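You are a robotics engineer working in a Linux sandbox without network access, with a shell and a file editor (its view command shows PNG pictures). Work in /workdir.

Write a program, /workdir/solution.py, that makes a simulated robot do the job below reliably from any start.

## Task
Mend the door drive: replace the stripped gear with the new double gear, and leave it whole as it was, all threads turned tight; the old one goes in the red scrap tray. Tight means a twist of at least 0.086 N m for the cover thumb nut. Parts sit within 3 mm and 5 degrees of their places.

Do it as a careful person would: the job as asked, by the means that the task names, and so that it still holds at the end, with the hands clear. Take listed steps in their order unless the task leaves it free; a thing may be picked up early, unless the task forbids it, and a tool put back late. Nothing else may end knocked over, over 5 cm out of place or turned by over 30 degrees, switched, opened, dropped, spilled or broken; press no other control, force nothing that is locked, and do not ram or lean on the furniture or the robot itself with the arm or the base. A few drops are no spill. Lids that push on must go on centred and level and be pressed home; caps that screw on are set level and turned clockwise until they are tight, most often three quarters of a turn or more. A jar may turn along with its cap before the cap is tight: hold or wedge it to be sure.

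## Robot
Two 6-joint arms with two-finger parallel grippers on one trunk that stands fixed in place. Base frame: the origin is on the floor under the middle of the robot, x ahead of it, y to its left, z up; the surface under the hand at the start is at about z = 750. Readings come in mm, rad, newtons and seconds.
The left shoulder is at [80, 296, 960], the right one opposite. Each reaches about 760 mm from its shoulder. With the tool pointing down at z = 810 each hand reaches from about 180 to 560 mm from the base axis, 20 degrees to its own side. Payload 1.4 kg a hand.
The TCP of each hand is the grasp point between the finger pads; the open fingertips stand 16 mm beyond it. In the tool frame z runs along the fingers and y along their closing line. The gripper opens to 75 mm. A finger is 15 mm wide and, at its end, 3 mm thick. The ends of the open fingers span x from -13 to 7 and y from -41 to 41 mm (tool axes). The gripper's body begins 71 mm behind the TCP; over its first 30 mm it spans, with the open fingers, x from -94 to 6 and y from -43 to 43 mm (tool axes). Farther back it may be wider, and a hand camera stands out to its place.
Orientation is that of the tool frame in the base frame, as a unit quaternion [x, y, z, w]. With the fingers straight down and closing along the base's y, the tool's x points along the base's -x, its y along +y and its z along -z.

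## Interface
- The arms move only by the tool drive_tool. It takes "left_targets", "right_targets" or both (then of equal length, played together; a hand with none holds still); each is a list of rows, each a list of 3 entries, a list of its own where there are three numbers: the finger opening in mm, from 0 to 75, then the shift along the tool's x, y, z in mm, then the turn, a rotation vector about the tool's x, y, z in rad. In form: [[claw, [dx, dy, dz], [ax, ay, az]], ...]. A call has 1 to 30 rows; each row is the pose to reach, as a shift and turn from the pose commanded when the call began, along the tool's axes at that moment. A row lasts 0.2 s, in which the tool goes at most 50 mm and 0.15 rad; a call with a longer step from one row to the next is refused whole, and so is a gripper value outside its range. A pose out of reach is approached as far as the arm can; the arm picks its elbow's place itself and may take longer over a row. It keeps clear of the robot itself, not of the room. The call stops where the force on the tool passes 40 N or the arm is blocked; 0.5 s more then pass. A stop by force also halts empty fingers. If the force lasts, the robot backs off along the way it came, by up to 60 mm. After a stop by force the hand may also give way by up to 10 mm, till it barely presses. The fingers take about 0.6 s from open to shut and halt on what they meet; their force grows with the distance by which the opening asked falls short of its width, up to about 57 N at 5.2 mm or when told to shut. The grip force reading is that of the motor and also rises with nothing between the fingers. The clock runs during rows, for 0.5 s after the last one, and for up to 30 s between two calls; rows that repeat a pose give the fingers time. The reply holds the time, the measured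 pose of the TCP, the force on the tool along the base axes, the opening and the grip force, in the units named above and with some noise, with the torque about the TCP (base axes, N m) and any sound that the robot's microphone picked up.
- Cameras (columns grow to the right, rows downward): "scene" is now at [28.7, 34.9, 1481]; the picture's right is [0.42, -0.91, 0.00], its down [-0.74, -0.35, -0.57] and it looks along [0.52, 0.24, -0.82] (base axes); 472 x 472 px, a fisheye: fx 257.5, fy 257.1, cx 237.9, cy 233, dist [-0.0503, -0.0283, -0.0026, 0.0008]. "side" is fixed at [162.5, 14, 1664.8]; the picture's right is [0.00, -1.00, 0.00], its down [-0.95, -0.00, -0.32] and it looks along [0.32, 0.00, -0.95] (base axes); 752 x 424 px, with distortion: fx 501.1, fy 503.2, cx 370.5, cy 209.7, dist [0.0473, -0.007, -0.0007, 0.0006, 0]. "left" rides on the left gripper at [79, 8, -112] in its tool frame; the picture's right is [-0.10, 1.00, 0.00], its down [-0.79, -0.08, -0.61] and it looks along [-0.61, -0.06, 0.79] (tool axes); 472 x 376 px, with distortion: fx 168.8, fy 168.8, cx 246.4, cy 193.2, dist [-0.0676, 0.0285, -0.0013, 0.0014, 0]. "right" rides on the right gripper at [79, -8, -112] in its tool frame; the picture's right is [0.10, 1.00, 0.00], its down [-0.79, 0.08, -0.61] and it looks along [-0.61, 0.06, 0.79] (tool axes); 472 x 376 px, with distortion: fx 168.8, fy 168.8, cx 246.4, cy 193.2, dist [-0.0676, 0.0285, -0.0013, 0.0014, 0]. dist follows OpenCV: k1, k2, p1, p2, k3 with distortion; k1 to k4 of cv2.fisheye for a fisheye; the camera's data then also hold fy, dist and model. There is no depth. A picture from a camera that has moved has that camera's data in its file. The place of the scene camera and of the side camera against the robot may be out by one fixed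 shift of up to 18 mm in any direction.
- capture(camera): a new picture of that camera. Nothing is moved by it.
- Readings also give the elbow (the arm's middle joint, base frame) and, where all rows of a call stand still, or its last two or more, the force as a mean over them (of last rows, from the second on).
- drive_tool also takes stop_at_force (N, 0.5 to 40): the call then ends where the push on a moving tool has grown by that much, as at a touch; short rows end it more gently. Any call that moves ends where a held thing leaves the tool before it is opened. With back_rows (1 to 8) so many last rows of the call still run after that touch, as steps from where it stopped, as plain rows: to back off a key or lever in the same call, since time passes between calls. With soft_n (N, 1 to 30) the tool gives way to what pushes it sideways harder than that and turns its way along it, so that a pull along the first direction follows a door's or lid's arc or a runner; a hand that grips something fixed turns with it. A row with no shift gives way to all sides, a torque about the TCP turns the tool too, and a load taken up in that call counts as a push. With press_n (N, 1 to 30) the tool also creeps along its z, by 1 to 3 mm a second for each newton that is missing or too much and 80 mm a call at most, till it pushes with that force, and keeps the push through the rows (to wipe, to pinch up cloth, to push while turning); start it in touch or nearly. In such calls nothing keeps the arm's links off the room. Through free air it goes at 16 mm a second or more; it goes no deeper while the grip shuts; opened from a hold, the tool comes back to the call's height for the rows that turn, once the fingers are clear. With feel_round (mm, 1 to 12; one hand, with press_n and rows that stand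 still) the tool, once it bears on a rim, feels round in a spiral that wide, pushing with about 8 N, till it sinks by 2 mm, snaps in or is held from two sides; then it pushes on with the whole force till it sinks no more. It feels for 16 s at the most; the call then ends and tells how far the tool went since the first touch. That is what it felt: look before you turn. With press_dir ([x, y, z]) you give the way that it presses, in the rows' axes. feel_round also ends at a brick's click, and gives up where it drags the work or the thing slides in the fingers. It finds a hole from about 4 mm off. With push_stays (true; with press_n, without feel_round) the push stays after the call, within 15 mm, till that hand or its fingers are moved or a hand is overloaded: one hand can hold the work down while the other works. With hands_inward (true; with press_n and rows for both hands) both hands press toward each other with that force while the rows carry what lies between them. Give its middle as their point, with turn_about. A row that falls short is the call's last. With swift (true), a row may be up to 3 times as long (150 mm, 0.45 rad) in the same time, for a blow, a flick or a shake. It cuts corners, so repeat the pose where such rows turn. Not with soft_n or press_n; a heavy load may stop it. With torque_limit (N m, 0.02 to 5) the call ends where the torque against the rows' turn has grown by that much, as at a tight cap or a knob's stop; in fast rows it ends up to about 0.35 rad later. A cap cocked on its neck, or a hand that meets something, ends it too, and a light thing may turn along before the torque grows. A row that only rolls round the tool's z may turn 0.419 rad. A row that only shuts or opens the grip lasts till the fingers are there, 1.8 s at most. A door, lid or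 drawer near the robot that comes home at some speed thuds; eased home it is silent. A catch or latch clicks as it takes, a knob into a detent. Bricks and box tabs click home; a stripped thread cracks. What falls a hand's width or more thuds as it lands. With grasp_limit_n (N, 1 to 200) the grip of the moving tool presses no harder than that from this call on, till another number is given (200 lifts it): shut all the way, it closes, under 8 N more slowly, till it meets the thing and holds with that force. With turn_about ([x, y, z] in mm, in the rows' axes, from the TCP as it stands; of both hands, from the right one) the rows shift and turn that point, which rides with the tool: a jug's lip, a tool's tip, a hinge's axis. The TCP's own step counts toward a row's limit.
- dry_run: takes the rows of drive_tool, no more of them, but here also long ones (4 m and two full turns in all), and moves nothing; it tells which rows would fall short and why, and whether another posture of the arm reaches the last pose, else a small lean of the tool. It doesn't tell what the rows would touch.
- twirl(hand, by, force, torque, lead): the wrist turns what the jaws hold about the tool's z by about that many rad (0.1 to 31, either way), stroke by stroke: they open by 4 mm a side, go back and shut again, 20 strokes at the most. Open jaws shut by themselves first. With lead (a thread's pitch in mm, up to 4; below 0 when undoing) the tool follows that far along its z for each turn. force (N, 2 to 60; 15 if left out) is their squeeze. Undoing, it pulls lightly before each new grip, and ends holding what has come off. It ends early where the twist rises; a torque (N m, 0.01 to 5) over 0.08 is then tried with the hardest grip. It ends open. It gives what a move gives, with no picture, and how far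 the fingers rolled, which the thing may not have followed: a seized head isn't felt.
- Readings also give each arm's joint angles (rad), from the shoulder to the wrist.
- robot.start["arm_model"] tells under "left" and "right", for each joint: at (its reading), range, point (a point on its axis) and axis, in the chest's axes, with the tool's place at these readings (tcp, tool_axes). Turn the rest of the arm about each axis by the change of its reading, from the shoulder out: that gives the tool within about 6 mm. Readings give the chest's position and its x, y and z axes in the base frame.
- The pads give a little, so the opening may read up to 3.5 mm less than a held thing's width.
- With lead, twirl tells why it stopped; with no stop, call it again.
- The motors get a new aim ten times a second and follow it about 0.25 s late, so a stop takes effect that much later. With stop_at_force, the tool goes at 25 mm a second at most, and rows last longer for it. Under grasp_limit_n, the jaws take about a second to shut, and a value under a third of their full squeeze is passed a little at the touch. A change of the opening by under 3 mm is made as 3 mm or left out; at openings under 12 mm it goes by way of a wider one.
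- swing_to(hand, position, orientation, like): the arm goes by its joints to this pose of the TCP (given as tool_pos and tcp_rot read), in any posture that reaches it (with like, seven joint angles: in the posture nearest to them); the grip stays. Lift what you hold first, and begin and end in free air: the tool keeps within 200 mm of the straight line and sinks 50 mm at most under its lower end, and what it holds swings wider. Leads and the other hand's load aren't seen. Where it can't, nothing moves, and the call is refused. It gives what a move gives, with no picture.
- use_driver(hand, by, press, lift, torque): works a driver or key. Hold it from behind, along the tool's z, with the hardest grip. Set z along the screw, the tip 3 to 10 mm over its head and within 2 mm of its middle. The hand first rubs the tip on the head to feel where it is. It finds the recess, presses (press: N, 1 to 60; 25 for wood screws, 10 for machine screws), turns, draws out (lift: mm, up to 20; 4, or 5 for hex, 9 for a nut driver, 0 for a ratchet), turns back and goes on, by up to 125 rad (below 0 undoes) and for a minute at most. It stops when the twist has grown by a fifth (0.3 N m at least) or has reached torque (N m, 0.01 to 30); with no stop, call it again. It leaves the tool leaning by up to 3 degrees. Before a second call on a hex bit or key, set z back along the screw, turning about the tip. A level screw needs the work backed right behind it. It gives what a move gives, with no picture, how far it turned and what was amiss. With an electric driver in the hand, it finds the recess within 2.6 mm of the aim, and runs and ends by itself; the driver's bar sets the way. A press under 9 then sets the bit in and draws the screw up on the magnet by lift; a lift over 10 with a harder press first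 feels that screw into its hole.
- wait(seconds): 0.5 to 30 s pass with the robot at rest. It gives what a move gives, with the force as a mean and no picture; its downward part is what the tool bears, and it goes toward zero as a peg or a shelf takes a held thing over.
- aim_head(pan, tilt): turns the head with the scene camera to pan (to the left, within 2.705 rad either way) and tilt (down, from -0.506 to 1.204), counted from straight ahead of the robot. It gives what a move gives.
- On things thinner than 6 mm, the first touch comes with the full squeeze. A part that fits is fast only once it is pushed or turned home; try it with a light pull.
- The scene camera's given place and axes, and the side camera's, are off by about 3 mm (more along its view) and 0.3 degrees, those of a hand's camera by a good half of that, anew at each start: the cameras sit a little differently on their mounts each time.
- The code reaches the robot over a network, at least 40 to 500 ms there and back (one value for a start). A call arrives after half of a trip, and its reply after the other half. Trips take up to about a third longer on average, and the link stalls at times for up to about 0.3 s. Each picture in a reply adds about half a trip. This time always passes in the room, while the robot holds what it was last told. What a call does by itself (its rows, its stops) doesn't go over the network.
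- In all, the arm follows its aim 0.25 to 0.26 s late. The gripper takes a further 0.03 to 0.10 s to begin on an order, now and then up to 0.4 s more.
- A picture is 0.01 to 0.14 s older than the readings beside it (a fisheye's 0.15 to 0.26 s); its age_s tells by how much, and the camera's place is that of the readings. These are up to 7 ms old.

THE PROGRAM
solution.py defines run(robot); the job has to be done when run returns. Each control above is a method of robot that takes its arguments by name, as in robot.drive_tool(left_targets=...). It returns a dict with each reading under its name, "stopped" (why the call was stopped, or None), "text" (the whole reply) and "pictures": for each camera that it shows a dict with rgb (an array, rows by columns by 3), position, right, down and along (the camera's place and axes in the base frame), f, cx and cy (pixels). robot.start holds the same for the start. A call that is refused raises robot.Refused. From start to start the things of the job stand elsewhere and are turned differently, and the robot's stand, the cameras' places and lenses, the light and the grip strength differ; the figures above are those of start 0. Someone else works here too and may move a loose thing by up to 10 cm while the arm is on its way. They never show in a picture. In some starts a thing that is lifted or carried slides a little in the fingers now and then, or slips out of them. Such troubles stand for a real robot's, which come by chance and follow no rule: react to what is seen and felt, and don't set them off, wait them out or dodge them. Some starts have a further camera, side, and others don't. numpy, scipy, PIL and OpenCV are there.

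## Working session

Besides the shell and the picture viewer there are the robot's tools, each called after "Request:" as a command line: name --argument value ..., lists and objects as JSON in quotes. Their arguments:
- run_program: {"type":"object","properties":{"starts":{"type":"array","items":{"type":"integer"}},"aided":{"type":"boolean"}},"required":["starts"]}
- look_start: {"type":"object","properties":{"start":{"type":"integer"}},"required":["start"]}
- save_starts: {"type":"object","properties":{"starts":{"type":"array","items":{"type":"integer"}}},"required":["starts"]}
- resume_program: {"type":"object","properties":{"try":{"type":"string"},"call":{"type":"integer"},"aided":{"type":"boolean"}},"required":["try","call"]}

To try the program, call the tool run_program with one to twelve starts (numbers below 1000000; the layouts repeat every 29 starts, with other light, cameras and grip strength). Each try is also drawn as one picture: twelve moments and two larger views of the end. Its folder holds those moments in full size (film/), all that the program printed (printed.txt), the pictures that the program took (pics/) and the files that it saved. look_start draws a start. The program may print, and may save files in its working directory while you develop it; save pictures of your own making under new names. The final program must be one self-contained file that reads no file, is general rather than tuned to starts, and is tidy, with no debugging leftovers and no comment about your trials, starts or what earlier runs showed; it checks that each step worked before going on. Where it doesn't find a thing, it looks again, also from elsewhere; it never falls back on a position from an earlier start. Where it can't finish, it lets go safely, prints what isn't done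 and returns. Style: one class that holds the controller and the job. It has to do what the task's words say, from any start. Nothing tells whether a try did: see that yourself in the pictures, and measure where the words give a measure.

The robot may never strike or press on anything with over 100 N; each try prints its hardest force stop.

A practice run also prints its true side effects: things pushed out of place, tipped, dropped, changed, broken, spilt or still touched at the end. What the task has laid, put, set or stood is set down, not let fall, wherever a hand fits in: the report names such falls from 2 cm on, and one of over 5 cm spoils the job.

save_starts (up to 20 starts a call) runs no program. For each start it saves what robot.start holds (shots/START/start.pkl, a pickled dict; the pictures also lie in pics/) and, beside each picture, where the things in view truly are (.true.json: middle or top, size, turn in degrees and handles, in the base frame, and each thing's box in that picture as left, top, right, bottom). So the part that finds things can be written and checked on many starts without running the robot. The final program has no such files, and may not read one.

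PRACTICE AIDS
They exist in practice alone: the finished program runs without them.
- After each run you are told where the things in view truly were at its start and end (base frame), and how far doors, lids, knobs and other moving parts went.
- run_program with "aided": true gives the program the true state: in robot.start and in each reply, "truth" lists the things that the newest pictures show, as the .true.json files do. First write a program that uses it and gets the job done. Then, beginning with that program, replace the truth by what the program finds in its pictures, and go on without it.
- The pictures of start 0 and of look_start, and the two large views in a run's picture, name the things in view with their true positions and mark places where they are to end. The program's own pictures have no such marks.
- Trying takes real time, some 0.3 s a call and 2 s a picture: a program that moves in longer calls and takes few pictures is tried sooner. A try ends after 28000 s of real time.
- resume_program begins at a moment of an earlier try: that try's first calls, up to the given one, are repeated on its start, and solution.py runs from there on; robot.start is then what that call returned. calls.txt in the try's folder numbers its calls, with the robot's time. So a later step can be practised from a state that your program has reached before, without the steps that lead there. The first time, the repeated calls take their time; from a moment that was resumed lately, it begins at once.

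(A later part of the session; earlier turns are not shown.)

```bash
cd /workdir; sed -n 330,800p dev/job.py
```

```text
        a, b = (np.column_stack([np.interp(at + s, run, column) for column in corners.T]) for s in (-0.2, 0.2))
        keep = in_sight(view, project(view, a))
        for rival, margin in rivals:
            if rival is not solid:
                keep &= clearance(view.p, a, rival) > margin
        parts.append(np.stack([(a + b) / 2, b - a], 1)[keep])
    return np.concatenate(parts)


def edge_frames(view, edges):
    u = project(view, edges[:, 0])
    t = project(view, edges[:, 0] + edges[:, 1]) - u
    t /= np.linalg.norm(t, axis=1, keepdims=True) + 1e-9
    return u, t, t[:, ::-1] * [-1, 1]


def find_edges(view, edges, colour, reach):
    """Where the colour falls off across the model's edges: their points, and the pixels and normals found."""
    if not len(edges):
        return np.zeros((0, 3)), np.zeros((0, 2)), np.zeros((0, 2))
    inside, sharp = getattr(view, colour)
    u, t, n = edge_frames(view, edges)
    s = np.arange(-reach - 1.5, reach + 1.51, 0.5)
    profiles = [sample(image, u[:, None] + s[:, None] * n[:, None]) for image in (inside, sharp)]
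    fall, drop = (profile[:, :-6] - profile[:, 6:] for profile in profiles)
    fall, s = fall * (drop > 3), s[3:-3]
    best = np.argmax(fall * (1 - 0.3 * np.abs(s) / reach), 1)
    e, s = u + s[best, None] * n, np.arange(-2.5, 2.51, 0.5)
    for _ in range(3):
        line = e[:, None] + s[:, None] * n[:, None]
        profile = sum(sample(sharp, line + k * t[:, None]) for k in (-1, 0, 1)) / 3
        slope = np.maximum(-np.diff(profile), 0) ** 2 + 1e-9
        e = e + (slope @ (s[1:] - 0.25) / slope.sum(1))[:, None] * n
    found = (fall[np.arange(len(u)), best] > 0.45) & (profile[:, :2].mean(1) - profile[:, -2:].mean(1) > 5)
    found &= in_sight(view, e)
    return edges[found, 0], e[found], n[found]


def fit(residual, x, steps, stiffness, scale):
    """Robust Gauss-Newton fit from x, drawn towards zero; gives the solution and its residuals."""
    stiffness = np.diag(stiffness)
    for _ in range(4):
        r = residual(x)
        J = np.array([(residual(x + d) - r) / d.sum() for d in np.diag(steps)]).T
        w = 1 / (1 + (r / scale) ** 2)
        x = x - np.linalg.solve(J.T @ (J * w[:, None]) + stiffness, J.T @ (w * r) + stiffness @ x)
    return x, residual(x)


def fit_thing(view, thing, others, firmness=0.1, least=25):
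    """Shift and turn a thing until its outline lies on the picture's edges; gives the share of it that does.

    From near by, the outline's size also tells the height; `firmness` draws that towards the height it had.
    A shorter stretch of outline in sight than `least` lowers the share.
    """
    p, R, x = thing.p, thing.R, np.zeros(4)
    near, step = np.linalg.norm(view.p - p) < 230, 1.5 if thing.radius else 4
    for reach, scale in ((8, 3), (4, 1.5), (2, 0.8), (2, 0.6)):
        edges = outline(view, thing, others, step, near or thing.radius)
        if thing.colour == "plain":
            edges = edges[clearance(view.p, edges[:, 0], THINGS["board"]["shape"][0]) < -3]
        points, e, n = find_edges(view, edges, thing.colour, reach)
        if len(points) < 8:
            return 0
        local = (points - thing.p) @ thing.R

        def residual(x):
            thing.p, thing.R = p + x[:3], spin(x[3]) @ R
            return ((project(view, local @ thing.R.T + thing.p) - e) * n).sum(1)

        stiffness = [1e-3, 1e-3, firmness if near and reach < 8 else 1e6, 1e9 if thing.radius else 1]
        x, r = fit(residual, x, [1e-2, 1e-2, 1e-2, 1e-4], stiffness, scale)
    good = n[np.abs(r) < 1.2]
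    sought = max(len(edges), max(least, 0.45 * thing.girth) / step)
    return len(good) / sought if np.linalg.eigvalsh(good.T @ good)[0] > 1.5 else 0


def shade(view, thing):
    """How a round thing looks beside the board: tan, light or dark."""
    top, colours = thing.faces[0][:, 2].max(), []
    for radius in (0.7 * thing.radius, thing.radius + 6):
        pixels = project(view, drum(radius, top, top) + thing.p)
        pixels = pixels[in_sight(view, pixels)]
        if not len(pixels):
            return None
        colours.append(np.median(sample(view.log, pixels), 0))
    red, green, blue = colours[0] - colours[1]
    return "tan" if red - blue > 0.4 else "light" if green > -0.1 else "dark"


def round_guesses(view, thing, others):
    """Places on the board where a patch of a round thing's size lies."""
    step, top = 2.0, thing.faces[0][:, 2].max()
    points, plain, seen = plan(view, "plain", np.arange(-330, 331, step), np.arange(-160, 161, step), top)
    seen &= clearance(view.p, points, THINGS["board"]["shape"][0]) < -3
    for solid in (solid for other in others for solid in placed(other)):
        seen &= clearance(view.p, points, solid) > 2
    reach = np.arange(-40, 41, step)
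    away = np.hypot(*np.meshgrid(reach, reach))
    zones = away < 0.8 * thing.radius, (away > thing.radius + 3) & (away < thing.radius + 11)

    def mean(image, zone):
        count = cv2.filter2D(seen.astype(float), -1, zone.astype(float))
        return cv2.filter2D(image * seen.astype(float), -1, zone.astype(float)) / np.maximum(count, 0.4 * zone.sum())

    score = (mean(plain, zones[0]) + mean(1 - plain, zones[1]) - 1) * (np.abs(points[..., :2]) < [296, 124]).all(-1)
    for _ in range(8):
        best = np.unravel_index(score.argmax(), score.shape)
        if score[best] < 0.35:
            break
        yield points[best] * [1, 1, 0], thing.R
        score[np.linalg.norm(points - points[best], axis=-1) < 2 * thing.radius] = 0


def box_guesses(view, thing, base):
    """The place and turn of the largest patch of a thing's colour over the board."""
    z = base + 0.7 * thing.shape[0][:, 2].max()
    points, colour, _ = plan(view, thing.colour, np.arange(-310, 311, 2), np.arange(-140, 131, 2), z)
    patches = cv2.morphologyEx((colour > 0.5).astype(np.uint8), cv2.MORPH_OPEN, np.ones((5, 5), np.uint8))
    count, labels, stats, _ = cv2.connectedComponentsWithStats(patches)
    for label in 1 + np.argsort(-stats[1:, cv2.CC_STAT_AREA])[:2]:
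        (x, y), (a, b), angle = cv2.minAreaRect(points[labels == label, :2].astype(np.float32))
        yaw = wrap(np.radians(angle) + (a < b) * np.pi / 2, np.pi)
        for turned in (yaw, wrap(yaw + np.pi / 2, np.pi)):
            yield np.array([x, y, base]), spin(turned)


def find_board(view):
    """The place and turn of the light green oblong ahead of the robot, and the share of it that is seen."""
    step, best = 6.0, (-1, None, None)
    points, green, _ = plan(view, "green", np.arange(-100, 1100, step), np.arange(-700, 700, step), 0)
    light = sample(view.log[..., 0] + view.log[..., 1], project(view, points))
    if (green > 0.8).sum() < 500:
        return best
    green = green * ((light - np.median(light[green > 0.8]) + 1.3) / 0.6).clip(0, 1)
    grid = np.stack(np.meshgrid(*[np.arange(-360, 361, step)] * 2), -1)
    for yaw in np.radians(np.arange(-180, 0, 1.5)):
        outside = (np.abs(grid @ spin(yaw)[:2, :2]) - [300, 128]).max(-1)
        kernel = np.select([outside < 0, outside < 40], [1.0, -1.0], 0)
        score = cv2.filter2D(green, -1, kernel, borderType=cv2.BORDER_CONSTANT) / kernel.clip(0).sum()
        if score.max() > best[0]:
            best = score.max(), points[np.unravel_index(score.argmax(), score.shape)], spin(yaw)
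    return best


def landmarks(view, things):
    """The outlines of the board and of the drive, each with the colour inside it."""
    for name, step in (("board", 8), ("drive", 3.5)):
        others = [thing for thing in things if thing.name not in (name, "board")]
        thing = next(thing for thing in things if thing.name == name)
        yield thing, outline(view, thing, others, step)


def rough_turn(view, things):
    """The turn of the view that brings the landmarks about onto their outlines."""
    sides = []
    for thing, edges in landmarks(view, things):
        outward = np.cross(edges[:, 1], UP)
        outward *= np.linalg.norm(edges[:, :1] - view.p, axis=-1) / (np.linalg.norm(outward, axis=1)[:, None] + 1e-9)
        pairs = np.stack([edges[:, 0] - 0.03 * outward, edges[:, 0] + 0.03 * outward], 1)
        sides.append((pairs, cv2.GaussianBlur(getattr(view, thing.colour)[0], (0, 0), 2)))

    def score(vector):
        turned, total = SimpleNamespace(**dict(vars(view), R=turn(vector) @ view.R)), 0
        for pairs, inside in sides:
            u = project(turned, pairs)
            i = u[in_sight(view, u).all(1)].round().astype(int)
            total += (inside[i[:, 0, 1], i[:, 0, 0]] - inside[i[:, 1, 1], i[:, 1, 0]]).sum()
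        return total

    steps = np.arange(-0.18, 0.19, 0.03)
    return max(lattice(steps, steps, steps[2:-2:2]) @ view.R.T, key=score)


def fit_view(view, things, doubt, drive_play, first_turn=(0, 0, 0)):
    """Fit the view's pose, and the drive's on the board, to the landmarks.

    Gives the shares of all landmarks and of the drive's that agree.
    """
    drive = next(thing for thing in things if thing.name == "drive")
    p, R, centre, axes, x = view.p, view.R, drive.p, drive.R, np.r_[0.0, 0, 0, first_turn, 0, 0, 0]
    stiffness = np.r_[np.repeat([0.04, 2500], 3) / doubt ** 2, np.array([0.5, 0.5, 5e3]) / drive_play ** 2]
    view.R = turn(first_turn) @ R
    for reach, scale in ((12, 4), (7, 2), (4, 1), (2, 0.4), (2, 0.3)):
        marks = list(landmarks(view, things))
        found = [find_edges(view, edges, thing.colour, reach) for thing, edges in marks]
        if sum(len(points) for points, _, _ in found) < 25:
            return 0, 0
        (fixed, _, _), (points, _, _) = found
        e, n = (np.concatenate([part[i] for part in found]) for i in (1, 2))
        local = (points - drive.p) @ drive.R

        def residual(x):
            view.p, view.R = p + x[:3], turn(x[3:6]) @ R
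            drive.p, drive.R = centre + [x[6], x[7], 0], spin(x[8]) @ axes
            return ((project(view, np.vstack([fixed, local @ drive.R.T + drive.p])) - e) * n).sum(1)

        x, r = fit(residual, x, [1e-2] * 3 + [1e-4] * 3 + [1e-2, 1e-2, 1e-4], stiffness, scale)
    good = np.abs(r) < 0.7
    sought = [len(edges) for _, edges in marks]
    return good.sum() / sum(sought), good[len(fixed):].sum() / sought[1] if sought[1] > 15 else 1


def find_thing(view, thing, others, anywhere=True, firmness=0.1):
    """Find a loose thing on the board, first where it is thought to be; it stays there if it isn't found."""
    before = thing.p, thing.R

    def guesses():
        if before[0] is not None:
            yield before
        if anywhere:
            yield from round_guesses(view, thing, others) if thing.radius else box_guesses(view, thing, 0)

    for thing.p, thing.R in guesses():
        if (fit_thing(view, thing, others if thing.radius else [], firmness, 55 if anywhere else 25) > 0.65
                and (np.abs(thing.p) < [300, 128, 14]).all() and all(gap(thing.p, other) > 5 for other in others)
                and (not thing.radius or shade(view, thing) in thing.shades)):
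            return True
    thing.p, thing.R = before
    return False


# ---------------------------------------------------------------- the robot and its job

class Mender:
    def __init__(self, robot):
        self.robot = robot
        self.origin, self.frame = BOARD_TOP * UP, np.eye(3)
        self.things = {name: make_thing(name) for name in THINGS}
        self.board, self.drive, self.tray = (self.things[name] for name in ("board", "drive", "tray"))
        self.cover, self.nut, self.output_gear, self.old_gear, self.new_gear = (
            self.things[name] for name in ("cover", "nut", "output gear", "old gear", "new gear"))
        self.body = SimpleNamespace(shape=BODY, p=np.zeros(3), R=np.eye(3))
        self.left, self.right = self.make_arm("left", 1), self.make_arm("right", -1)
        self.head, self.thread_turns = None, 0.0
        self.take_readings(robot.start)
        for arm in (self.left, self.right):
            arm.aim = arm.q

    def make_arm(self, hand, side):
        start = self.robot.start
        model, camera = start["arm_model"][hand], make_view(start["pictures"][hand])
        chest, origin = np.array(start["chest axes"]).T, start["chest position"] - self.origin
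        axes = np.array(model["axis"])[JOINTS] @ chest.T
        tool = Rotation.from_quat(start[hand + "_tcp_rot"]).as_matrix()
        zero, limits = np.array(model["at"])[JOINTS], np.array(model["range"])[JOINTS].T + [[0.04], [-0.04]]
        limits[0, 2] = 0.35
        arm = SimpleNamespace(
            name=hand, zero=zero, limits=limits, points=np.array(model["point"])[JOINTS] @ chest.T + origin,
            axes=axes / np.linalg.norm(axes, axis=1, keepdims=True), tcp=chest @ model["tcp"] + origin,
            tool=Rotation.from_matrix(chest @ np.array(model["tool_axes"]).T).as_matrix(),
            eye=tool.T @ (camera.p - start[hand + "_tool_pos"]), eye_axes=tool.T @ camera.R,
            postures=np.zeros((0, 6)), offsets=np.zeros((0, 6)), bend_weights=np.zeros((0, 6)),
            bend_mean=np.zeros(6), bend_rest=np.zeros(6), bend_at=zero,
            body=self.body, grasp=np.array([-2, 0, 10.0]), claw=75.0, held=None)
        arm.park = posture(arm, np.array([230, 370 * side, 215.0]), hand_axes(0, LEANS[0]))[0]
        return arm

    def move_frame(self, p, R):
        """From here on, poses are in the frame that lies at (p, R) in the present one."""
        self.origin, self.frame = self.origin + self.frame @ p, self.frame @ R
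        self.body.p, self.body.R = (self.body.p - p) @ R, R.T @ self.body.R
        for arm in (self.left, self.right):
            arm.points, arm.tcp, arm.axes, arm.tool = (arm.points - p) @ R, (arm.tcp - p) @ R, arm.axes @ R, R.T @ arm.tool

    # ------------------------------------------------------------ where things are

    def known(self, *but):
        return [thing for thing in self.things.values() if thing.p is not None and not any(thing is b for b in but)]

    def seat(self, thing):
        return self.drive.p + self.drive.R @ thing.seat

    def carry_along(self):
        """Keep what is on the drive with the drive, and what is held with the hand."""
        for thing in self.things.values():
            if thing.mounted:
                thing.p, thing.R = self.seat(thing) + thing.rise * UP, self.drive.R
        for arm in (self.left, self.right):
            if arm.held:
                p, R = self.pose(arm)
                arm.held.p, arm.held.R = p + R @ arm.hold[0], R @ arm.hold[1]

    def room(self, p, R, opening, load=None, but=(), floor=-99):
        """How far a hand at (p, R), with the points of its load, stays from the things, the leaflet and a floor."""
        points = hand_points(opening) if load is None else np.vstack([hand_points(opening), load])
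        points = points @ R.T + p
        behind = 0.8 * (140 + 0.7 * points[:, 2] - points[:, 1]).min()
        return min([behind, points[:, 2].min() - floor] + [gap(points, thing) for thing in self.known(*but)])

    # ------------------------------------------------------------ moving

    def take_readings(self, reply):
        for arm in (self.left, self.right):
            p = (reply[arm.name + "_tool_pos"] - self.origin) @ self.frame
            R = self.frame.T @ Rotation.from_quat(reply[arm.name + "_tcp_rot"]).as_matrix()
            arm.q = inverse(arm, p, R, np.array(reply[arm.name + "_joint angles"])[JOINTS])[0]
            arm.opening = reply[arm.name + "_opening"]
            arm.support = reply[arm.name + "_contact_force"][2]
            arm.twist = -R[:, 2] @ self.frame.T @ reply[arm.name + "_ft_torque"]
        self.carry_along()

    def pose(self, arm):
        return true_pose(arm, arm.q)

    def send(self, arm, aims, **options):
        """Play joint aims as rows; gives why that was stopped, or None."""
        rows, last = [], arm.aim
        for aim in aims:
            (a, A, _), (b, B, _) = forward(arm, last), forward(arm, aim)
            count = int(max(np.linalg.norm(b - a) / 42, np.linalg.norm(turn_of(B @ A.T)) / 0.146)) + 1
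            rows, last = rows + list(np.linspace(last, aim, count + 1)[1:]), aim
        for first in range(0, len(rows), 30):
            p0, R0, _ = forward(arm, arm.aim)
            targets = [[float(arm.claw), (R0.T @ (p - p0)).tolist(), turn_of(R0.T @ R).tolist()]
                       for p, R, _ in (forward(arm, row) for row in rows[first:first + 30])]
            reply = self.robot.drive_tool(**{arm.name + "_targets": targets}, **options)
            self.take_readings(reply)
            arm.aim = arm.q if reply["stopped"] else rows[first:first + 30][-1]
            if "out of reach" in reply["text"]:
                arm.aim = arm.q + np.clip(arm.aim - arm.q, -JOINT_FRICTION, JOINT_FRICTION)
            if arm.held and arm.opening < 0.5 * arm.held.width:
                thing, arm.held, arm.held.p = arm.held, None, None
                raise Dropped(f"the {thing.name} slipped out of the fingers")
            if reply["stopped"]:
                return reply["stopped"]
        return None

    def follow(self, arm, postures, **options):
        """Take the joints through the postures, each aimed ahead by as much as its friction holds it back."""
        q, lead, aims = arm.q, arm.aim - arm.q, []
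        for goal in postures:
            lead = np.clip(lead + (goal - q) * JOINT_FRICTION / 0.001, -JOINT_FRICTION, JOINT_FRICTION)
            q = goal
            aims.append(goal + lead)
        return self.send(arm, aims + aims[-1:], **options)

    def path(self, arm, q, poses):
        postures = []
        for p, R in poses:
            q = solve(arm, p, R, q)[0]
            postures.append(q)
        return postures

    def line(self, arm, q, p, R, step):
        """Postures from q along a straight way to (p, R), slowing towards its end."""
        a, A = true_pose(arm, q)
        swing = turn_of(R @ A.T)
        count = int(1.4 * max(np.linalg.norm(p - a) / step, np.linalg.norm(swing) / 0.1)) + 1
        shares = np.sin(np.linspace(0, np.pi / 2, count + 1)[1:])
        return self.path(arm, q, [(a + s * (p - a), turn(s * swing) @ A) for s in shares])

    def move(self, arm, p, R, step=7.0):
        return self.follow(arm, self.line(arm, arm.q, p, R, step))

    def rise(self, arm, by):
        p, R = self.pose(arm)
        return self.move(arm, p + by * UP, R, 8.0)

    def travel(self, arm, p, R):
        """Go to a pose by the lowest way that keeps clear of everything."""
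        start, axes = self.pose(arm)
        load = None
        if arm.held:
            corners = np.concatenate(arm.held.shape)
            load = lattice(*(np.linspace(a, b, int((b - a) / 20) + 2) for a, b in zip(corners.min(0), corners.max(0))))
            load = load @ arm.hold[1].T + arm.hold[0]
        goal, floor = posture(arm, p, R)[0], 28 * (np.linalg.norm((p - start)[:2]) > 40)
        for height in np.arange(min(start[2], p[2]), 230, 8):
            up = self.line(arm, arm.q, np.r_[start[:2], height], axes, 15) if height > start[2] + 2 else []
            a = up[-1] if up else arm.q
            b = solve(arm, np.r_[p[:2], max(height, p[2])], R, goal)[0]
            count = int(max(np.linalg.norm(p - start) / 25, np.abs(b - a).max() / 0.1)) + 2
            across = [a + (b - a) * s for s in (1 - np.cos(np.linspace(0, np.pi, count + 1))) / 2]
            if all(self.room(*true_pose(arm, q), max(arm.claw, arm.opening), load, [arm.held], floor) > 14
                   and off_body(arm, q) > 8 for q in across):
                break
        down = self.line(arm, b, p, R, 15) if height > p[2] + 2 else []
        stopped = self.follow(arm, up + across[1:] + down)
        if stopped:
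            raise Trouble(f"the {arm.name} arm was stopped on its way: {stopped}")

    def park(self, arm):
        self.travel(arm, *true_pose(arm, arm.park))

    def squeeze(self, arm, force):
        arm.claw = 0
        self.send(arm, [arm.aim] * 3, grasp_limit_n=force)

    def let_go(self, arm, claw):
        arm.held, arm.claw = None, claw
        for _ in range(3):
            self.follow(arm, [arm.q])
            if arm.opening > claw - 5:
                break

    # ------------------------------------------------------------ looking

    def snap(self, arm):
        """A hand picture, placed where the readings put it, with the gripper masked out."""
        view = make_view(self.robot.capture(camera=arm.name)["pictures"][arm.name])
        p, R = self.pose(arm)
        view.p, view.R = p + R @ arm.eye, R @ arm.eye_axes
        finger = np.array([[-14, -2, 19], [9, -2, 19], [-14, 6, 19], [9, 6, 19], [9, -2, -20], [9, 18, -20],
                           [9, -3, -68], [9, 33, -68], [-70, -3, -68]]) + [0, arm.opening / 2, 0]
        for side in (-1, 1):
            mask_out(view, p + (finger * [1, side, 1]) @ R.T)
        view.free[int(project(view, p + R @ [6, 0, -60])[1]):] = 0
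        return view

    def place_view(self, arm, view):
        """Fit a hand picture to the landmarks, from where the readings put it or else from a wide search."""
        start = view.p, view.R, self.drive.p, self.drive.R
        for doubt, play, enough in [(1, 0.4, 0.62), (3, 3, 0.45)] if len(arm.postures) else [(25, 8, 0.45)]:
            first_turn = rough_turn(view, self.known()) if doubt > 1 else np.zeros(3)
            view.share, view.drive_share = fit_view(view, self.known(), doubt, play, first_turn)
            if view.share > enough and view.drive_share > 0.3:
                return True
            view.p, view.R, self.drive.p, self.drive.R = start
        return False

    def look(self, arm, in_touch=False):
        """A hand picture; if it can be placed, it corrects what is known of the hand's pose and the drive's."""
        view = self.snap(arm)
        view.placed = self.place_view(arm, view)
        if view.placed:
            R = view.R @ arm.eye_axes.T
            p = view.p - R @ arm.eye
            if not len(self.left.postures) + len(self.right.postures):
                self.move_frame(self.pose(arm)[0] - p, np.eye(3))
            learn_bend(arm, inverse(arm, p, R, arm.q + bend(arm, arm.q))[0] - arm.q, not in_touch)
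            self.carry_along()
        return view

    def spot(self, view, thing, anywhere=True, firmness=0.1):
        return find_thing(view, thing, self.known(thing, self.board), anywhere, firmness)

    def head_view(self):
        view = make_view(self.robot.capture(camera="scene")["pictures"]["scene"])
        view.p, view.R = self.head or (view.p - self.origin, view.R)
        return view

    def find_work(self):
        """With both arms out of the way, find the board, and on it the drive, the tray and the new gear."""
        for arm in (self.right, self.left):
            self.follow(arm, self.line(arm, arm.q, *true_pose(arm, arm.park), 40))
        for pan, tilt in ((0.1, 1.0), (0.5, 0.9), (-0.4, 0.9)):
            self.robot.aim_head(pan=pan, tilt=tilt)
            view = self.head_view()
            share, p, R = find_board(view)
            if share < 0.4:
                continue
            view.p, view.R = (view.p - p) @ R, R.T @ view.R
            for self.cover.p, self.cover.R in box_guesses(view, self.cover, self.cover.seat[2]):
                if fit_thing(view, self.cover, []) > 0.55:
                    self.move_frame(p, R)
                    self.board.p, self.drive.p, self.drive.R = np.zeros(3), self.cover.p * [1, 1, 0], self.cover.R
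                    for thing in (self.things["works"], self.old_gear, self.output_gear, self.cover, self.nut):
                        thing.mounted = True
                    self.carry_along()
                    fit_view(view, self.known(), 2, 8)
                    self.carry_along()
                    self.head = view.p, view.R
                    self.spot(view, self.tray)
                    self.spot(view, self.new_gear)
                    return
        raise Trouble("the door drive was not found")

    def overlook(self, arm, place, height=135):
        """Take a hand picture from well above a place; None if that is out of reach."""
        point = np.r_[place[:2], height]
```

```bash
cd /workdir; sed -n 800,1330p dev/job.py
```

```text
        point = np.r_[place[:2], height]
        ahead = radial(arm, point)
        for lean in LEANS:
            R = hand_axes(np.clip(0, ahead - 1.2, ahead + 1.2) if 0.2 < lean < 0.4 else ahead, lean)
            if reaches(arm, point - R @ arm.grasp, R):
                self.travel(arm, point - R @ arm.grasp, R)
                return self.look(arm)
        return None

    def search(self, arm, thing):
        """Look for a loose thing with the head camera and then from above all parts of the board."""
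        self.park(arm)
        if self.spot(self.head_view(), thing):
            view = self.overlook(arm, thing.p, 100)
            if not view or self.spot(view, thing):
                return
        for place in [(x, y) for x in (-100, -200, 20, 140) for y in (50, -50)]:
            view = self.overlook(arm, place, 100)
            if view and self.spot(view, thing):
                return
        thing.p = None
        raise Trouble(f"the {thing.name} was not found")

    def take_stock(self):
        """See with the head camera whether a loose thing has been moved."""
        view = self.head_view()
        for thing in (self.tray, self.cover, self.new_gear, self.old_gear, self.output_gear, self.nut):
            if thing.mounted or thing is self.left.held or thing is self.right.held:
                continue
            if (thing.p is None or not thing.radius
                    or sample(view.plain[0], project(view, drum(4, 5, 10) + thing.p * [1, 1, 0])).mean() < 0.15):
                self.spot(view, thing)

    # ------------------------------------------------------------ taking and setting down

    def grip_pose(self, arm, thing, R, above=0.0):
        return thing.p + (thing.grip + above) * UP - R @ arm.grasp, R

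    def carry_pose(self, arm, p, yaw):
        """The tool's pose that has the held thing upright at p."""
        R = spin(yaw) @ arm.hold[1].T
        return p - R @ arm.hold[0], R

    def choose_grip(self, arm, thing, least_lean=0.0):
        """Tool axes for a grip that is in reach and has room, with little lean; None if there is none."""
        ahead = radial(arm, thing.p)
        headings = [yaw_of(thing.R)]
        if thing.radius and not thing.mounted:
            wish = np.clip(yaw_of(self.drive.R), ahead - 1.4, ahead + 1.4) if arm is self.left else ahead
            headings = [wish] + sorted(ahead + np.arange(-1.6, 1.7, 0.2), key=lambda heading: abs(heading - wish))
        but = [thing] + ([other for other in self.known() if other.mounted] + [self.drive]) * thing.mounted
        for lean in sorted(LEANS, key=lambda lean: lean < least_lean):
            for heading in headings:
                p, R = self.grip_pose(arm, thing, hand_axes(heading, lean))
                if (self.room(p, R, thing.claw, but=but + [self.board]) > 5
                        and reaches(arm, p, R) and reaches(arm, p + 30 * UP, R)):
                    return R
        return None

    def close_in(self, arm, thing, R):
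        """Bring the open fingers round a thing in stages, with a look at each; False if it isn't there."""
        top = max(STUD_TOP * thing.mounted, np.concatenate(placed(thing))[:, 2].max())
        first = top + 22 - thing.p[2] - thing.grip
        arm.claw = thing.claw
        self.travel(arm, *self.grip_pose(arm, thing, R, first))
        for stage, above in enumerate((11, 0, 0, 0)):
            before = thing.p
            if thing.mounted:
                seen = self.look(arm).placed or stage > 0
            elif stage:
                seen = self.spot(self.snap(arm), thing, anywhere=False) or stage > 1
            else:
                seen = self.spot(self.look(arm), thing)
                thing.p = thing.p if seen else None
            if not seen or np.linalg.norm((thing.p - before)[:2]) > 20:
                if stage:
                    self.rise(arm, first)
                return False
            if not thing.radius:
                R = spin(wrap(yaw_of(thing.R) - heading_of(R), np.pi)) @ R
            p = self.grip_pose(arm, thing, R, above)[0]
            if not above and np.linalg.norm(p - self.pose(arm)[0]) < 2.8:
                break
            self.move(arm, p, R, 6.0)
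        return True

    def grasp(self, arm, thing):
        """Shut the fingers on a thing and measure how they hold it; False if they don't."""
        self.squeeze(arm, thing.squeeze)
        if abs(arm.opening - thing.width) > 2.5:
            self.let_go(arm, thing.claw)
            return False
        seen = thing.mounted and self.look(arm, in_touch=True).placed
        p, R = self.pose(arm)
        if not thing.mounted:
            thing.p = thing.p - R[:, 1] * [1, 1, 0] * (R[:, 1] @ (thing.p + thing.grip * UP - p - R @ arm.grasp))
            thing.R = spin(heading_of(R))
            seen = self.spot(self.snap(arm), thing, anywhere=False, firmness=1)
        if seen:
            arm.grasp[1] += 0.5 * (R[:, 1] @ (thing.p + thing.grip * UP - p) - arm.grasp[1])
        axes = spin(heading_of(R)) if thing.radius or thing.mounted else thing.R
        axes = turn(np.cross(UP, -R[2, 1] * R[:, 1])) @ axes
        arm.held, arm.hold, thing.mounted = thing, (R.T @ (thing.p - p), R.T @ axes), False
        return True

    def pick(self, arm, thing, least_lean=0.0):
        for _ in range(6):
            if thing.p is None:
                self.search(arm, thing)
            R = self.choose_grip(arm, thing, least_lean)
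            if R is None:
                raise OutOfReach(f"the {arm.name} hand can't get at the {thing.name}")
            if self.close_in(arm, thing, R):
                if self.grasp(arm, thing):
                    return
                self.rise(arm, 35)
        raise Trouble(f"the {thing.name} could not be gripped")

    def fetch(self, arm, thing, least_lean=0.0):
        """Pick a loose thing; where the hand can't get at it, the other one brings it nearer."""
        try:
            self.pick(arm, thing, least_lean)
        except OutOfReach:
            other = self.right if arm is self.left else self.left
            self.park(arm)
            self.overlook(other, thing.p, 110)
            self.pick(other, thing)
            self.lay_aside(other, HAND_OVER_PLACE, arm)
            self.park(other)
            self.pick(arm, thing, least_lean)

    def place_fits(self, arm, place, yaw, spacing, for_arm):
        """Whether the hand can set its part down there, and whether another one, if asked, can then get it."""
        thing = arm.held
        p, R = self.carry_pose(arm, place, yaw)
        if self.room(p, R, thing.claw, but=[thing, self.board]) < spacing / 2:
            return False
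        if not (reaches(arm, p + 25 * UP, R) and reaches(arm, p, R)):
            return False
        thing.p, thing.R = place, spin(yaw)
        fits = for_arm is None or self.choose_grip(for_arm, thing) is not None
        self.carry_along()
        return fits

    def free_place(self, arm, wish, for_arm=None):
        """A clear place on the board near `wish`, and a turn, for the held thing."""
        thing = arm.held
        self.take_stock()
        half = np.concatenate(thing.shape).max(0)
        footprint = lattice(np.linspace(-half[0], half[0], 7), np.linspace(-half[1], half[1], 4), [0])
        places = lattice(np.arange(half[0] - 280, 281 - half[0], 10), np.arange(half[1] - 106, 111 - half[1], 10), [0])
        places = [place for place in sorted(places, key=lambda place: np.linalg.norm(place[:2] - wish))
                  if all(np.linalg.norm((place - a.points[0])[:2]) < 560 for a in (arm, for_arm or arm))]
        gaps = [min(gap(place + footprint, other) for other in self.known(thing, self.board)) for place in places]
        for spacing in (30, 20, 12):
            for place in (place for place, free in zip(places, gaps) if free > spacing):
                ahead = radial(arm, place)
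                yaw = np.clip(0, ahead - 1.4, ahead + 1.4) if thing.radius else 0
                if self.place_fits(arm, place, yaw, spacing, for_arm):
                    return place, yaw
        raise Trouble(f"there is no clear place for the {thing.name}")

    def set_down(self, arm, place, yaw, claw=None):
        """Lower the held thing step by step until it stands, let go of it and rise."""
        thing = arm.held
        for above in np.arange(6, -19, -4):
            self.move(arm, *self.carry_pose(arm, place + above * UP, yaw), 5.0)
            if thing.p[2] > place[2] + above + 4.5 or arm.support > 7:
                break
        thing.p, thing.R = np.r_[thing.p[:2], place[2]], spin(yaw_of(thing.R))
        self.let_go(arm, claw or thing.claw)
        self.rise(arm, 32)

    def lay_aside(self, arm, wish, for_arm=None):
        thing = arm.held
        place, yaw = self.free_place(arm, self.drive.p[:2] + wish, for_arm)
        self.travel(arm, *self.carry_pose(arm, place + 22 * UP, yaw))
        self.look(arm)
        self.set_down(arm, place, yaw)
        if not self.spot(self.look(arm), thing):
            self.search(arm, thing)

    # ------------------------------------------------------------ the drive's parts

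    def draw_off(self, arm):
        """Lift the held part straight up off its shaft."""
        thing = arm.held
        for _ in range(3):
            clear = np.r_[self.seat(thing)[:2], max(thing.perch, STUD_TOP * (not thing.radius)) + 12]
            self.move(arm, *self.carry_pose(arm, clear, yaw_of(thing.R)), 5.0)
            self.look(arm)
            if thing.p[2] > clear[2] - 8:
                return
        raise Trouble(f"the {thing.name} does not come off")

    def press_on(self, arm, down):
        """Press the held part down in small steps of the joints for as long as it gives."""
        thing, height = arm.held, np.inf
        while thing.perch - 8 < thing.p[2] < height - 0.8:
            height = thing.p[2]
            self.send(arm, [arm.aim + 3 * down] * 2)

    def gauge_hold(self, arm, hold):
        """The held part rests on its shaft's tip: correct `hold` by that; gives the change in the part's place.

        A small error in height comes from the picture and lies along the line of sight; a large one is a slide.
        """
        thing, (p, R) = arm.held, self.pose(arm)
        before, at = thing.p, p + R @ hold[0]
        error, ray = thing.perch - at[2], at + thing.faces[0][:, 2].max() * UP - p - R @ arm.eye
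        aside = 0.8 * ray * [1, 1, 0] / ray[2] if thing.radius and error > -3.5 else 0
        arm.hold = hold[0] + error * R.T @ (UP + aside), hold[1]
        self.carry_along()
        return thing.p - before

    def thread_on(self, arm, yaw):
        """Get the held part's bore over its shaft: set it on the tip, see where it landed, hop and try again."""
        thing, hold = arm.held, arm.hold
        for above, go in ((22, self.travel), (8, self.move)):
            go(arm, *self.carry_pose(arm, np.r_[self.seat(thing)[:2], thing.perch + above], yaw))
            self.look(arm)
        offsets = lattice(*[np.arange(-4, 4.01, 0.1)] * 2, [0]).reshape(81, 81, 3)[..., :2]
        away = np.linalg.norm(offsets, axis=-1)
        chance = np.exp(-0.5 * (away / 0.7) ** 2) + 0.1 * np.exp(-0.5 * (away / 1.7) ** 2)
        shaft = self.seat(thing)[:2]
        on_tip = solve(arm, *self.carry_pose(arm, np.r_[shaft, thing.perch], yaw), arm.q)[0]
        per_mm = np.linalg.inv(forward(arm, on_tip + bend(arm, on_tip))[2])[:, :3]
        down = -per_mm[:, 2]
        lead = JOINT_FRICTION * np.r_[1, np.sign(down[1:4]), 0, 0]
        trim = -1.2 * spin(radial(arm, thing.p))[:2, 0]
        for attempt in range(16):
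            best = offsets[np.unravel_index(cv2.GaussianBlur(chance, (0, 0), 5).argmax(), chance.shape)]
            q = on_tip + per_mm[:, :2] @ (self.seat(thing)[:2] - shaft + best + trim)
            up, land = q - lead - 7 * down - [0.008, 0, 0, 0, 0, 0], q + lead + 5 * down
            half = np.r_[land[0], (up[1:] + land[1:]) / 2]
            self.send(arm, [half, up, up, half, land])
            if not attempt or thing.p[2] < thing.perch - 0.8:
                self.press_on(arm, down)
            self.look(arm, in_touch=True)
            depth = thing.perch - thing.p[2]
            if depth > (2.5 if attempt else 7.5):
                return True
            if not attempt or depth < -1.5:
                on_tip = on_tip - per_mm @ self.gauge_hold(arm, hold)
            miss = (thing.p - self.seat(thing))[:2]
            chance *= 1 - 0.85 * np.exp(-(np.linalg.norm(offsets - miss, axis=-1) / 0.7) ** 4)
            trim += (best - miss) * max(0.45, 1 / (1 + 0.5 * attempt))
        return False

    def centre_hold(self, arm):
        """The held part is on its shaft: correct by that where it sits in the hand."""
        miss = (arm.held.p - self.seat(arm.held)) * [1, 1, 0]
        arm.hold = arm.hold[0] - self.pose(arm)[1].T @ miss, arm.hold[1]
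        self.carry_along()

    def work_home(self, arm, yaw):
        """Lower the held part along its shaft and work it to and fro until it drops onto its seat."""
        thing = arm.held
        if thing.radius:
            wiggles, slack = [(0, 0, twist) for twist in (0.06, 0.12, 0, -0.06, -0.12, 0.2, -0.2, 0.3, -0.3)], 3
        else:
            wiggles, slack = [(0, 0, 0.03), (0, 0, -0.03), (-4, 0, 0), (4, 0, 0), (0, -4, 0), (0, 4, 0), (0, 0, 0)], 2
        if thing.p[2] > thing.seat[2] + 14:
            self.move(arm, *self.carry_pose(arm, self.seat(thing) + 11 * UP, yaw), 5.0)
            self.look(arm, in_touch=True)
        self.move(arm, *self.carry_pose(arm, self.seat(thing) - 4 * UP, yaw), 3.0)
        last = np.zeros(3)
        for wiggle in wiggles + [None]:
            self.look(arm, in_touch=True)
            if thing.p[2] < thing.seat[2] + slack:
                return True
            if wiggle:
                way = np.linspace(last, wiggle, int(np.abs((wiggle - last) / [2, 2, 0.02]).max()) + 2)[1:]
                poses = [self.carry_pose(arm, self.seat(thing) + [x, y, -4], yaw + twist) for x, y, twist in way]
                self.follow(arm, self.path(arm, arm.q, poses))
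                last = way[-1]
        return False

    def take_off(self, thing, wish, for_arm=None):
        self.pick(self.left, thing)
        self.draw_off(self.left)
        self.lay_aside(self.left, wish, for_arm)

    def held_right(self, arm, yaw):
        """Whether the hand, as it holds its part, can take that down its shaft."""
        seat = self.seat(arm.held)
        poses = [self.carry_pose(arm, np.r_[seat[:2], z], yaw) for z in (seat[2], arm.held.perch + 15)]
        return poses[0][1][2, 2] < -np.cos(0.39) and all(reaches(arm, *pose) for pose in poses)

    def put_on(self, thing, wish):
        """Fetch a part, thread it onto its shaft and work it home; the nut is left held on the thread's start."""
        arm = self.left
        for _ in range(6):
            try:
                self.fetch(arm, thing)
                yaw = yaw_of(self.drive.R)
                if self.held_right(arm, yaw) and self.thread_on(arm, yaw):
                    if thing.radius:
                        self.centre_hold(arm)
                    if thing is self.nut:
                        return
                    if self.work_home(arm, yaw):
                        thing.mounted = True
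                        self.let_go(arm, thing.claw)
                        self.rise(arm, STUD_TOP + 22 - thing.p[2] - thing.grip)
                        return
                    self.draw_off(arm)
                self.lay_aside(arm, wish, arm)
            except Dropped as trouble:
                print(trouble)
        raise Trouble(f"the {thing.name} could not be fitted")

    def stroke_range(self, arm):
        """The lean and the two headings between which the hand can go round the nut."""
        ahead = radial(arm, self.nut.p)
        for lean in LEANS:
            ends = []
            for way in (-1, 1):
                heading = ahead
                while abs(heading - ahead) < 1.85 and reaches(
                        arm, *self.grip_pose(arm, self.nut, hand_axes(heading + 0.1 * way, lean), 6)):
                    heading += 0.1 * way
                ends.append(heading)
            if ends[1] - ends[0] > 1.5:
                return lean, *ends
        raise Trouble("the hand can't go round the nut")

    def swing_back(self, arm, lean, start, end, stops=1):
        """With open fingers, go round the nut from one heading to another."""
        for a, b in zip(np.linspace(start, end, stops + 1), np.linspace(start, end, stops + 1)[1:]):
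            headings = np.linspace(a, b, int(abs(b - a) / 0.14) + 2)[1:]
            self.follow(arm, self.path(arm, arm.q, [self.grip_pose(arm, self.nut, hand_axes(h, lean)) for h in headings]))
            self.look(arm)

    def grip_nut(self, arm, lean, heading):
        for _ in range(3):
            for _ in range(2):
                p, R = self.grip_pose(arm, self.nut, hand_axes(heading, lean))
                if np.linalg.norm(p - self.pose(arm)[0]) > 2.8:
                    self.move(arm, p, R)
                    self.look(arm)
            if self.grasp(arm, self.nut):
                return
            self.look(arm)
        raise Trouble("the nut could not be gripped")

    def turn_nut(self, arm, start, end, push=0.0, step=0.14, **options):
        """Turn the held nut from one heading to another, following its thread; gives the heading reached."""
        nut, headings = self.nut, np.linspace(start, end, int(abs(end - start) / step) + 2)[1:]
        heights = nut.rise - push + THREAD_PITCH * (headings - start) / (2 * np.pi)
        poses = [self.carry_pose(arm, self.seat(nut) + z * UP, h) for z, h in zip(heights, headings)]
        if self.follow(arm, self.path(arm, arm.q, poses), **options):
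            end = (start + end) / 2 + wrap(heading_of(self.pose(arm)[1]) - (start + end) / 2)
        nut.rise = max(0.0, nut.rise + THREAD_PITCH * (end - start) / (2 * np.pi))
        return end

    def leave_nut(self, arm):
        self.nut.mounted = True
        self.let_go(arm, self.nut.claw)

    def nut_is_free(self, arm):
        """Pull lightly at the held nut; if it doesn't come, it is left on its thread."""
        p, R = self.pose(arm)
        self.rise(arm, 10)
        if self.pose(arm)[0][2] > p[2] + 2.5:
            self.rise(arm, 10)
            if self.pose(arm)[0][2] > p[2] + 6.5:
                return True
            self.move(arm, p - 3 * UP, R)
        return False

    def unscrew_nut(self):
        arm, nut = self.left, self.nut
        views = (self.overlook(arm, self.drive.p - offset) for offset in ([60, 0, 0], [110, 40, 0], [20, 40, 0]))
        if not any(view and view.placed for view in views):
            raise Trouble("the hand camera doesn't find the drive")
        lean, first, last = self.stroke_range(arm)
        heading = np.clip(0, first, last)
        if not any(self.close_in(arm, nut, hand_axes(heading, lean)) for _ in range(2)):
            raise Trouble("the hand camera doesn't find the nut")
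        self.swing_back(arm, lean, heading, last, 2)
        while self.thread_turns < 12:
            self.swing_back(arm, lean, last, first)
            self.grip_nut(arm, lean, first)
            self.turn_nut(arm, first, last)
            self.thread_turns += (last - first) / (2 * np.pi)
            if self.nut_is_free(arm):
                self.draw_off(arm)
                return self.lay_aside(arm, NUT_PLACE)
            self.leave_nut(arm)
        raise Trouble("the nut doesn't come off")

    def tighten(self, arm, heading, friction):
        """Turn on in small steps with the hardest grip; gives the twist that is left, and the heading reached."""
        twists = [0.0]
        for _ in range(4):
            heading = self.turn_nut(arm, heading, heading - 0.08, push=1, step=0.03, grasp_limit_n=57)
            readings = [arm.twist]
            for _ in range(3):
                self.take_readings(self.robot.wait(seconds=0.5))
                readings.append(arm.twist)
            twists.append(np.mean(readings) - friction)
            if min(twists[-2:]) > TWIST or twists[-1] > 1.5 * TWIST:
                return twists[-1], heading
        return min(twists[-2:]), heading

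    def screw_nut_on(self):
        arm, nut = self.left, self.nut
        self.put_on(nut, NUT_PLACE)
        nut.rise = 4.5
        lean, last, first = self.stroke_range(arm)
        heading, last = self.turn_nut(arm, yaw_of(nut.R), first, push=2), last + 0.3
        nut.rise, turned, frictions = 4.5, 0.0, [0.06]
        for _ in range(int(14 * 2 * np.pi / (first - last))):
            before, heading = heading, self.turn_nut(arm, heading, last, push=3, torque_limit=TWIST)
            if heading != last or arm.twist > np.median(frictions) + 0.07:
                twist, heading = self.tighten(arm, heading, np.median(frictions))
                if twist > TWIST:
                    break
            else:
                frictions.append(arm.twist)
            turned += before - heading
            self.leave_nut(arm)
            self.swing_back(arm, lean, heading, first)
            self.grip_nut(arm, lean, first)
            heading = first
        else:
            raise Trouble("the nut doesn't get tight")
        turns = (turned + before - heading) / (2 * np.pi)
        print(f"The nut took {turns:.1f} turns, against {self.thread_turns:.1f} to undo it, and {twist:.2f} N m.")
        self.leave_nut(arm)
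        self.rise(arm, 35)
        if turns < self.thread_turns - 1.5:
            raise Trouble("the nut jams before it is down")

    def lay_in_tray(self, arm):
        """Set the held gear down in the tray, leaning it as far as the arm's reach asks."""
        tray, (point, axes) = self.tray, arm.hold
        for _ in range(3):
            ahead = radial(arm, tray.p)
            place = tray.p + spin(ahead) @ [-10, 0, 3]
            for lean in LEANS[:5]:
                R = hand_axes(ahead, lean)
                lowest = ((np.concatenate(arm.held.shape) @ axes.T + point) @ R[2]).min()
                arm.hold = R.T @ np.r_[(R @ point)[:2], lowest], R.T @ spin(ahead)
                if reaches(arm, *self.carry_pose(arm, place + 36 * UP, ahead)):
                    break
            self.travel(arm, *self.carry_pose(arm, place + 36 * UP, ahead))
            before = tray.p
            if not self.spot(self.look(arm), tray):
                self.spot(self.head_view(), tray)
            if np.linalg.norm(tray.p - before) < 12:
                return self.set_down(arm, place + tray.p - before, ahead, 26)
        raise Trouble("the tray doesn't stay in its place")

    def scrap_old_gear(self):
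        arm, gear, tray = self.right, self.old_gear, self.tray
        self.park(self.left)
        self.take_stock()
        if tray.p is None:
            self.search(arm, tray)
        for _ in range(4):
            try:
                if gear.p is not None:
                    self.overlook(arm, gear.p, 110)
                self.fetch(arm, gear, LEANS[1])
                self.lay_in_tray(arm)
                return self.park(arm)
            except Dropped as trouble:
                print(trouble)
        raise Trouble("the old gear could not be put in the tray")

    # ------------------------------------------------------------ the job

    def steps(self):
        return [
            ("find the drive", self.find_work),
            ("take off the nut", self.unscrew_nut),
            ("take off the cover", lambda: self.take_off(self.cover, COVER_PLACE)),
            ("take out the output gear", lambda: self.take_off(self.output_gear, GEAR_PLACE)),
            ("take out the stripped gear", lambda: self.take_off(self.old_gear, HAND_OVER_PLACE, self.right)),
            ("fit the new gear", lambda: self.put_on(self.new_gear, GEAR_PLACE)),
            ("fit the output gear", lambda: self.put_on(self.output_gear, GEAR_PLACE)),
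            ("fit the cover", lambda: self.put_on(self.cover, COVER_PLACE)),
            ("screw the nut tight", self.screw_nut_on),
            ("put the stripped gear in the tray", self.scrap_old_gear),
        ]

    def put_away(self, arm):
        """Leave what is held on its seat if it is there, and else on the board."""
        if arm.held and np.linalg.norm(arm.held.p - self.seat(arm.held)) < 8:
            arm.held.mounted = True
            self.let_go(arm, arm.held.claw)
        elif arm.held:
            self.lay_aside(arm, GEAR_PLACE)

    def give_up(self):
        """Set down what is held and take the hands clear."""
        for arm in (self.left, self.right):
            for action in (self.put_away, self.park):
                try:
                    action(arm)
                except (Trouble, self.robot.Refused) as trouble:
                    print(trouble)

    def run(self):
        steps = self.steps()
        for number, (name, step) in enumerate(steps):
            try:
                step()
            except (Trouble, self.robot.Refused) as trouble:
                print(f"Stopped: {trouble}.")
                self.give_up()
                print("Not done: " + "; ".join(name for name, _ in steps[number:]) + ".")
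                return
            print(f"Done: {name}.")


def run(robot):
    Mender(robot).run()
```

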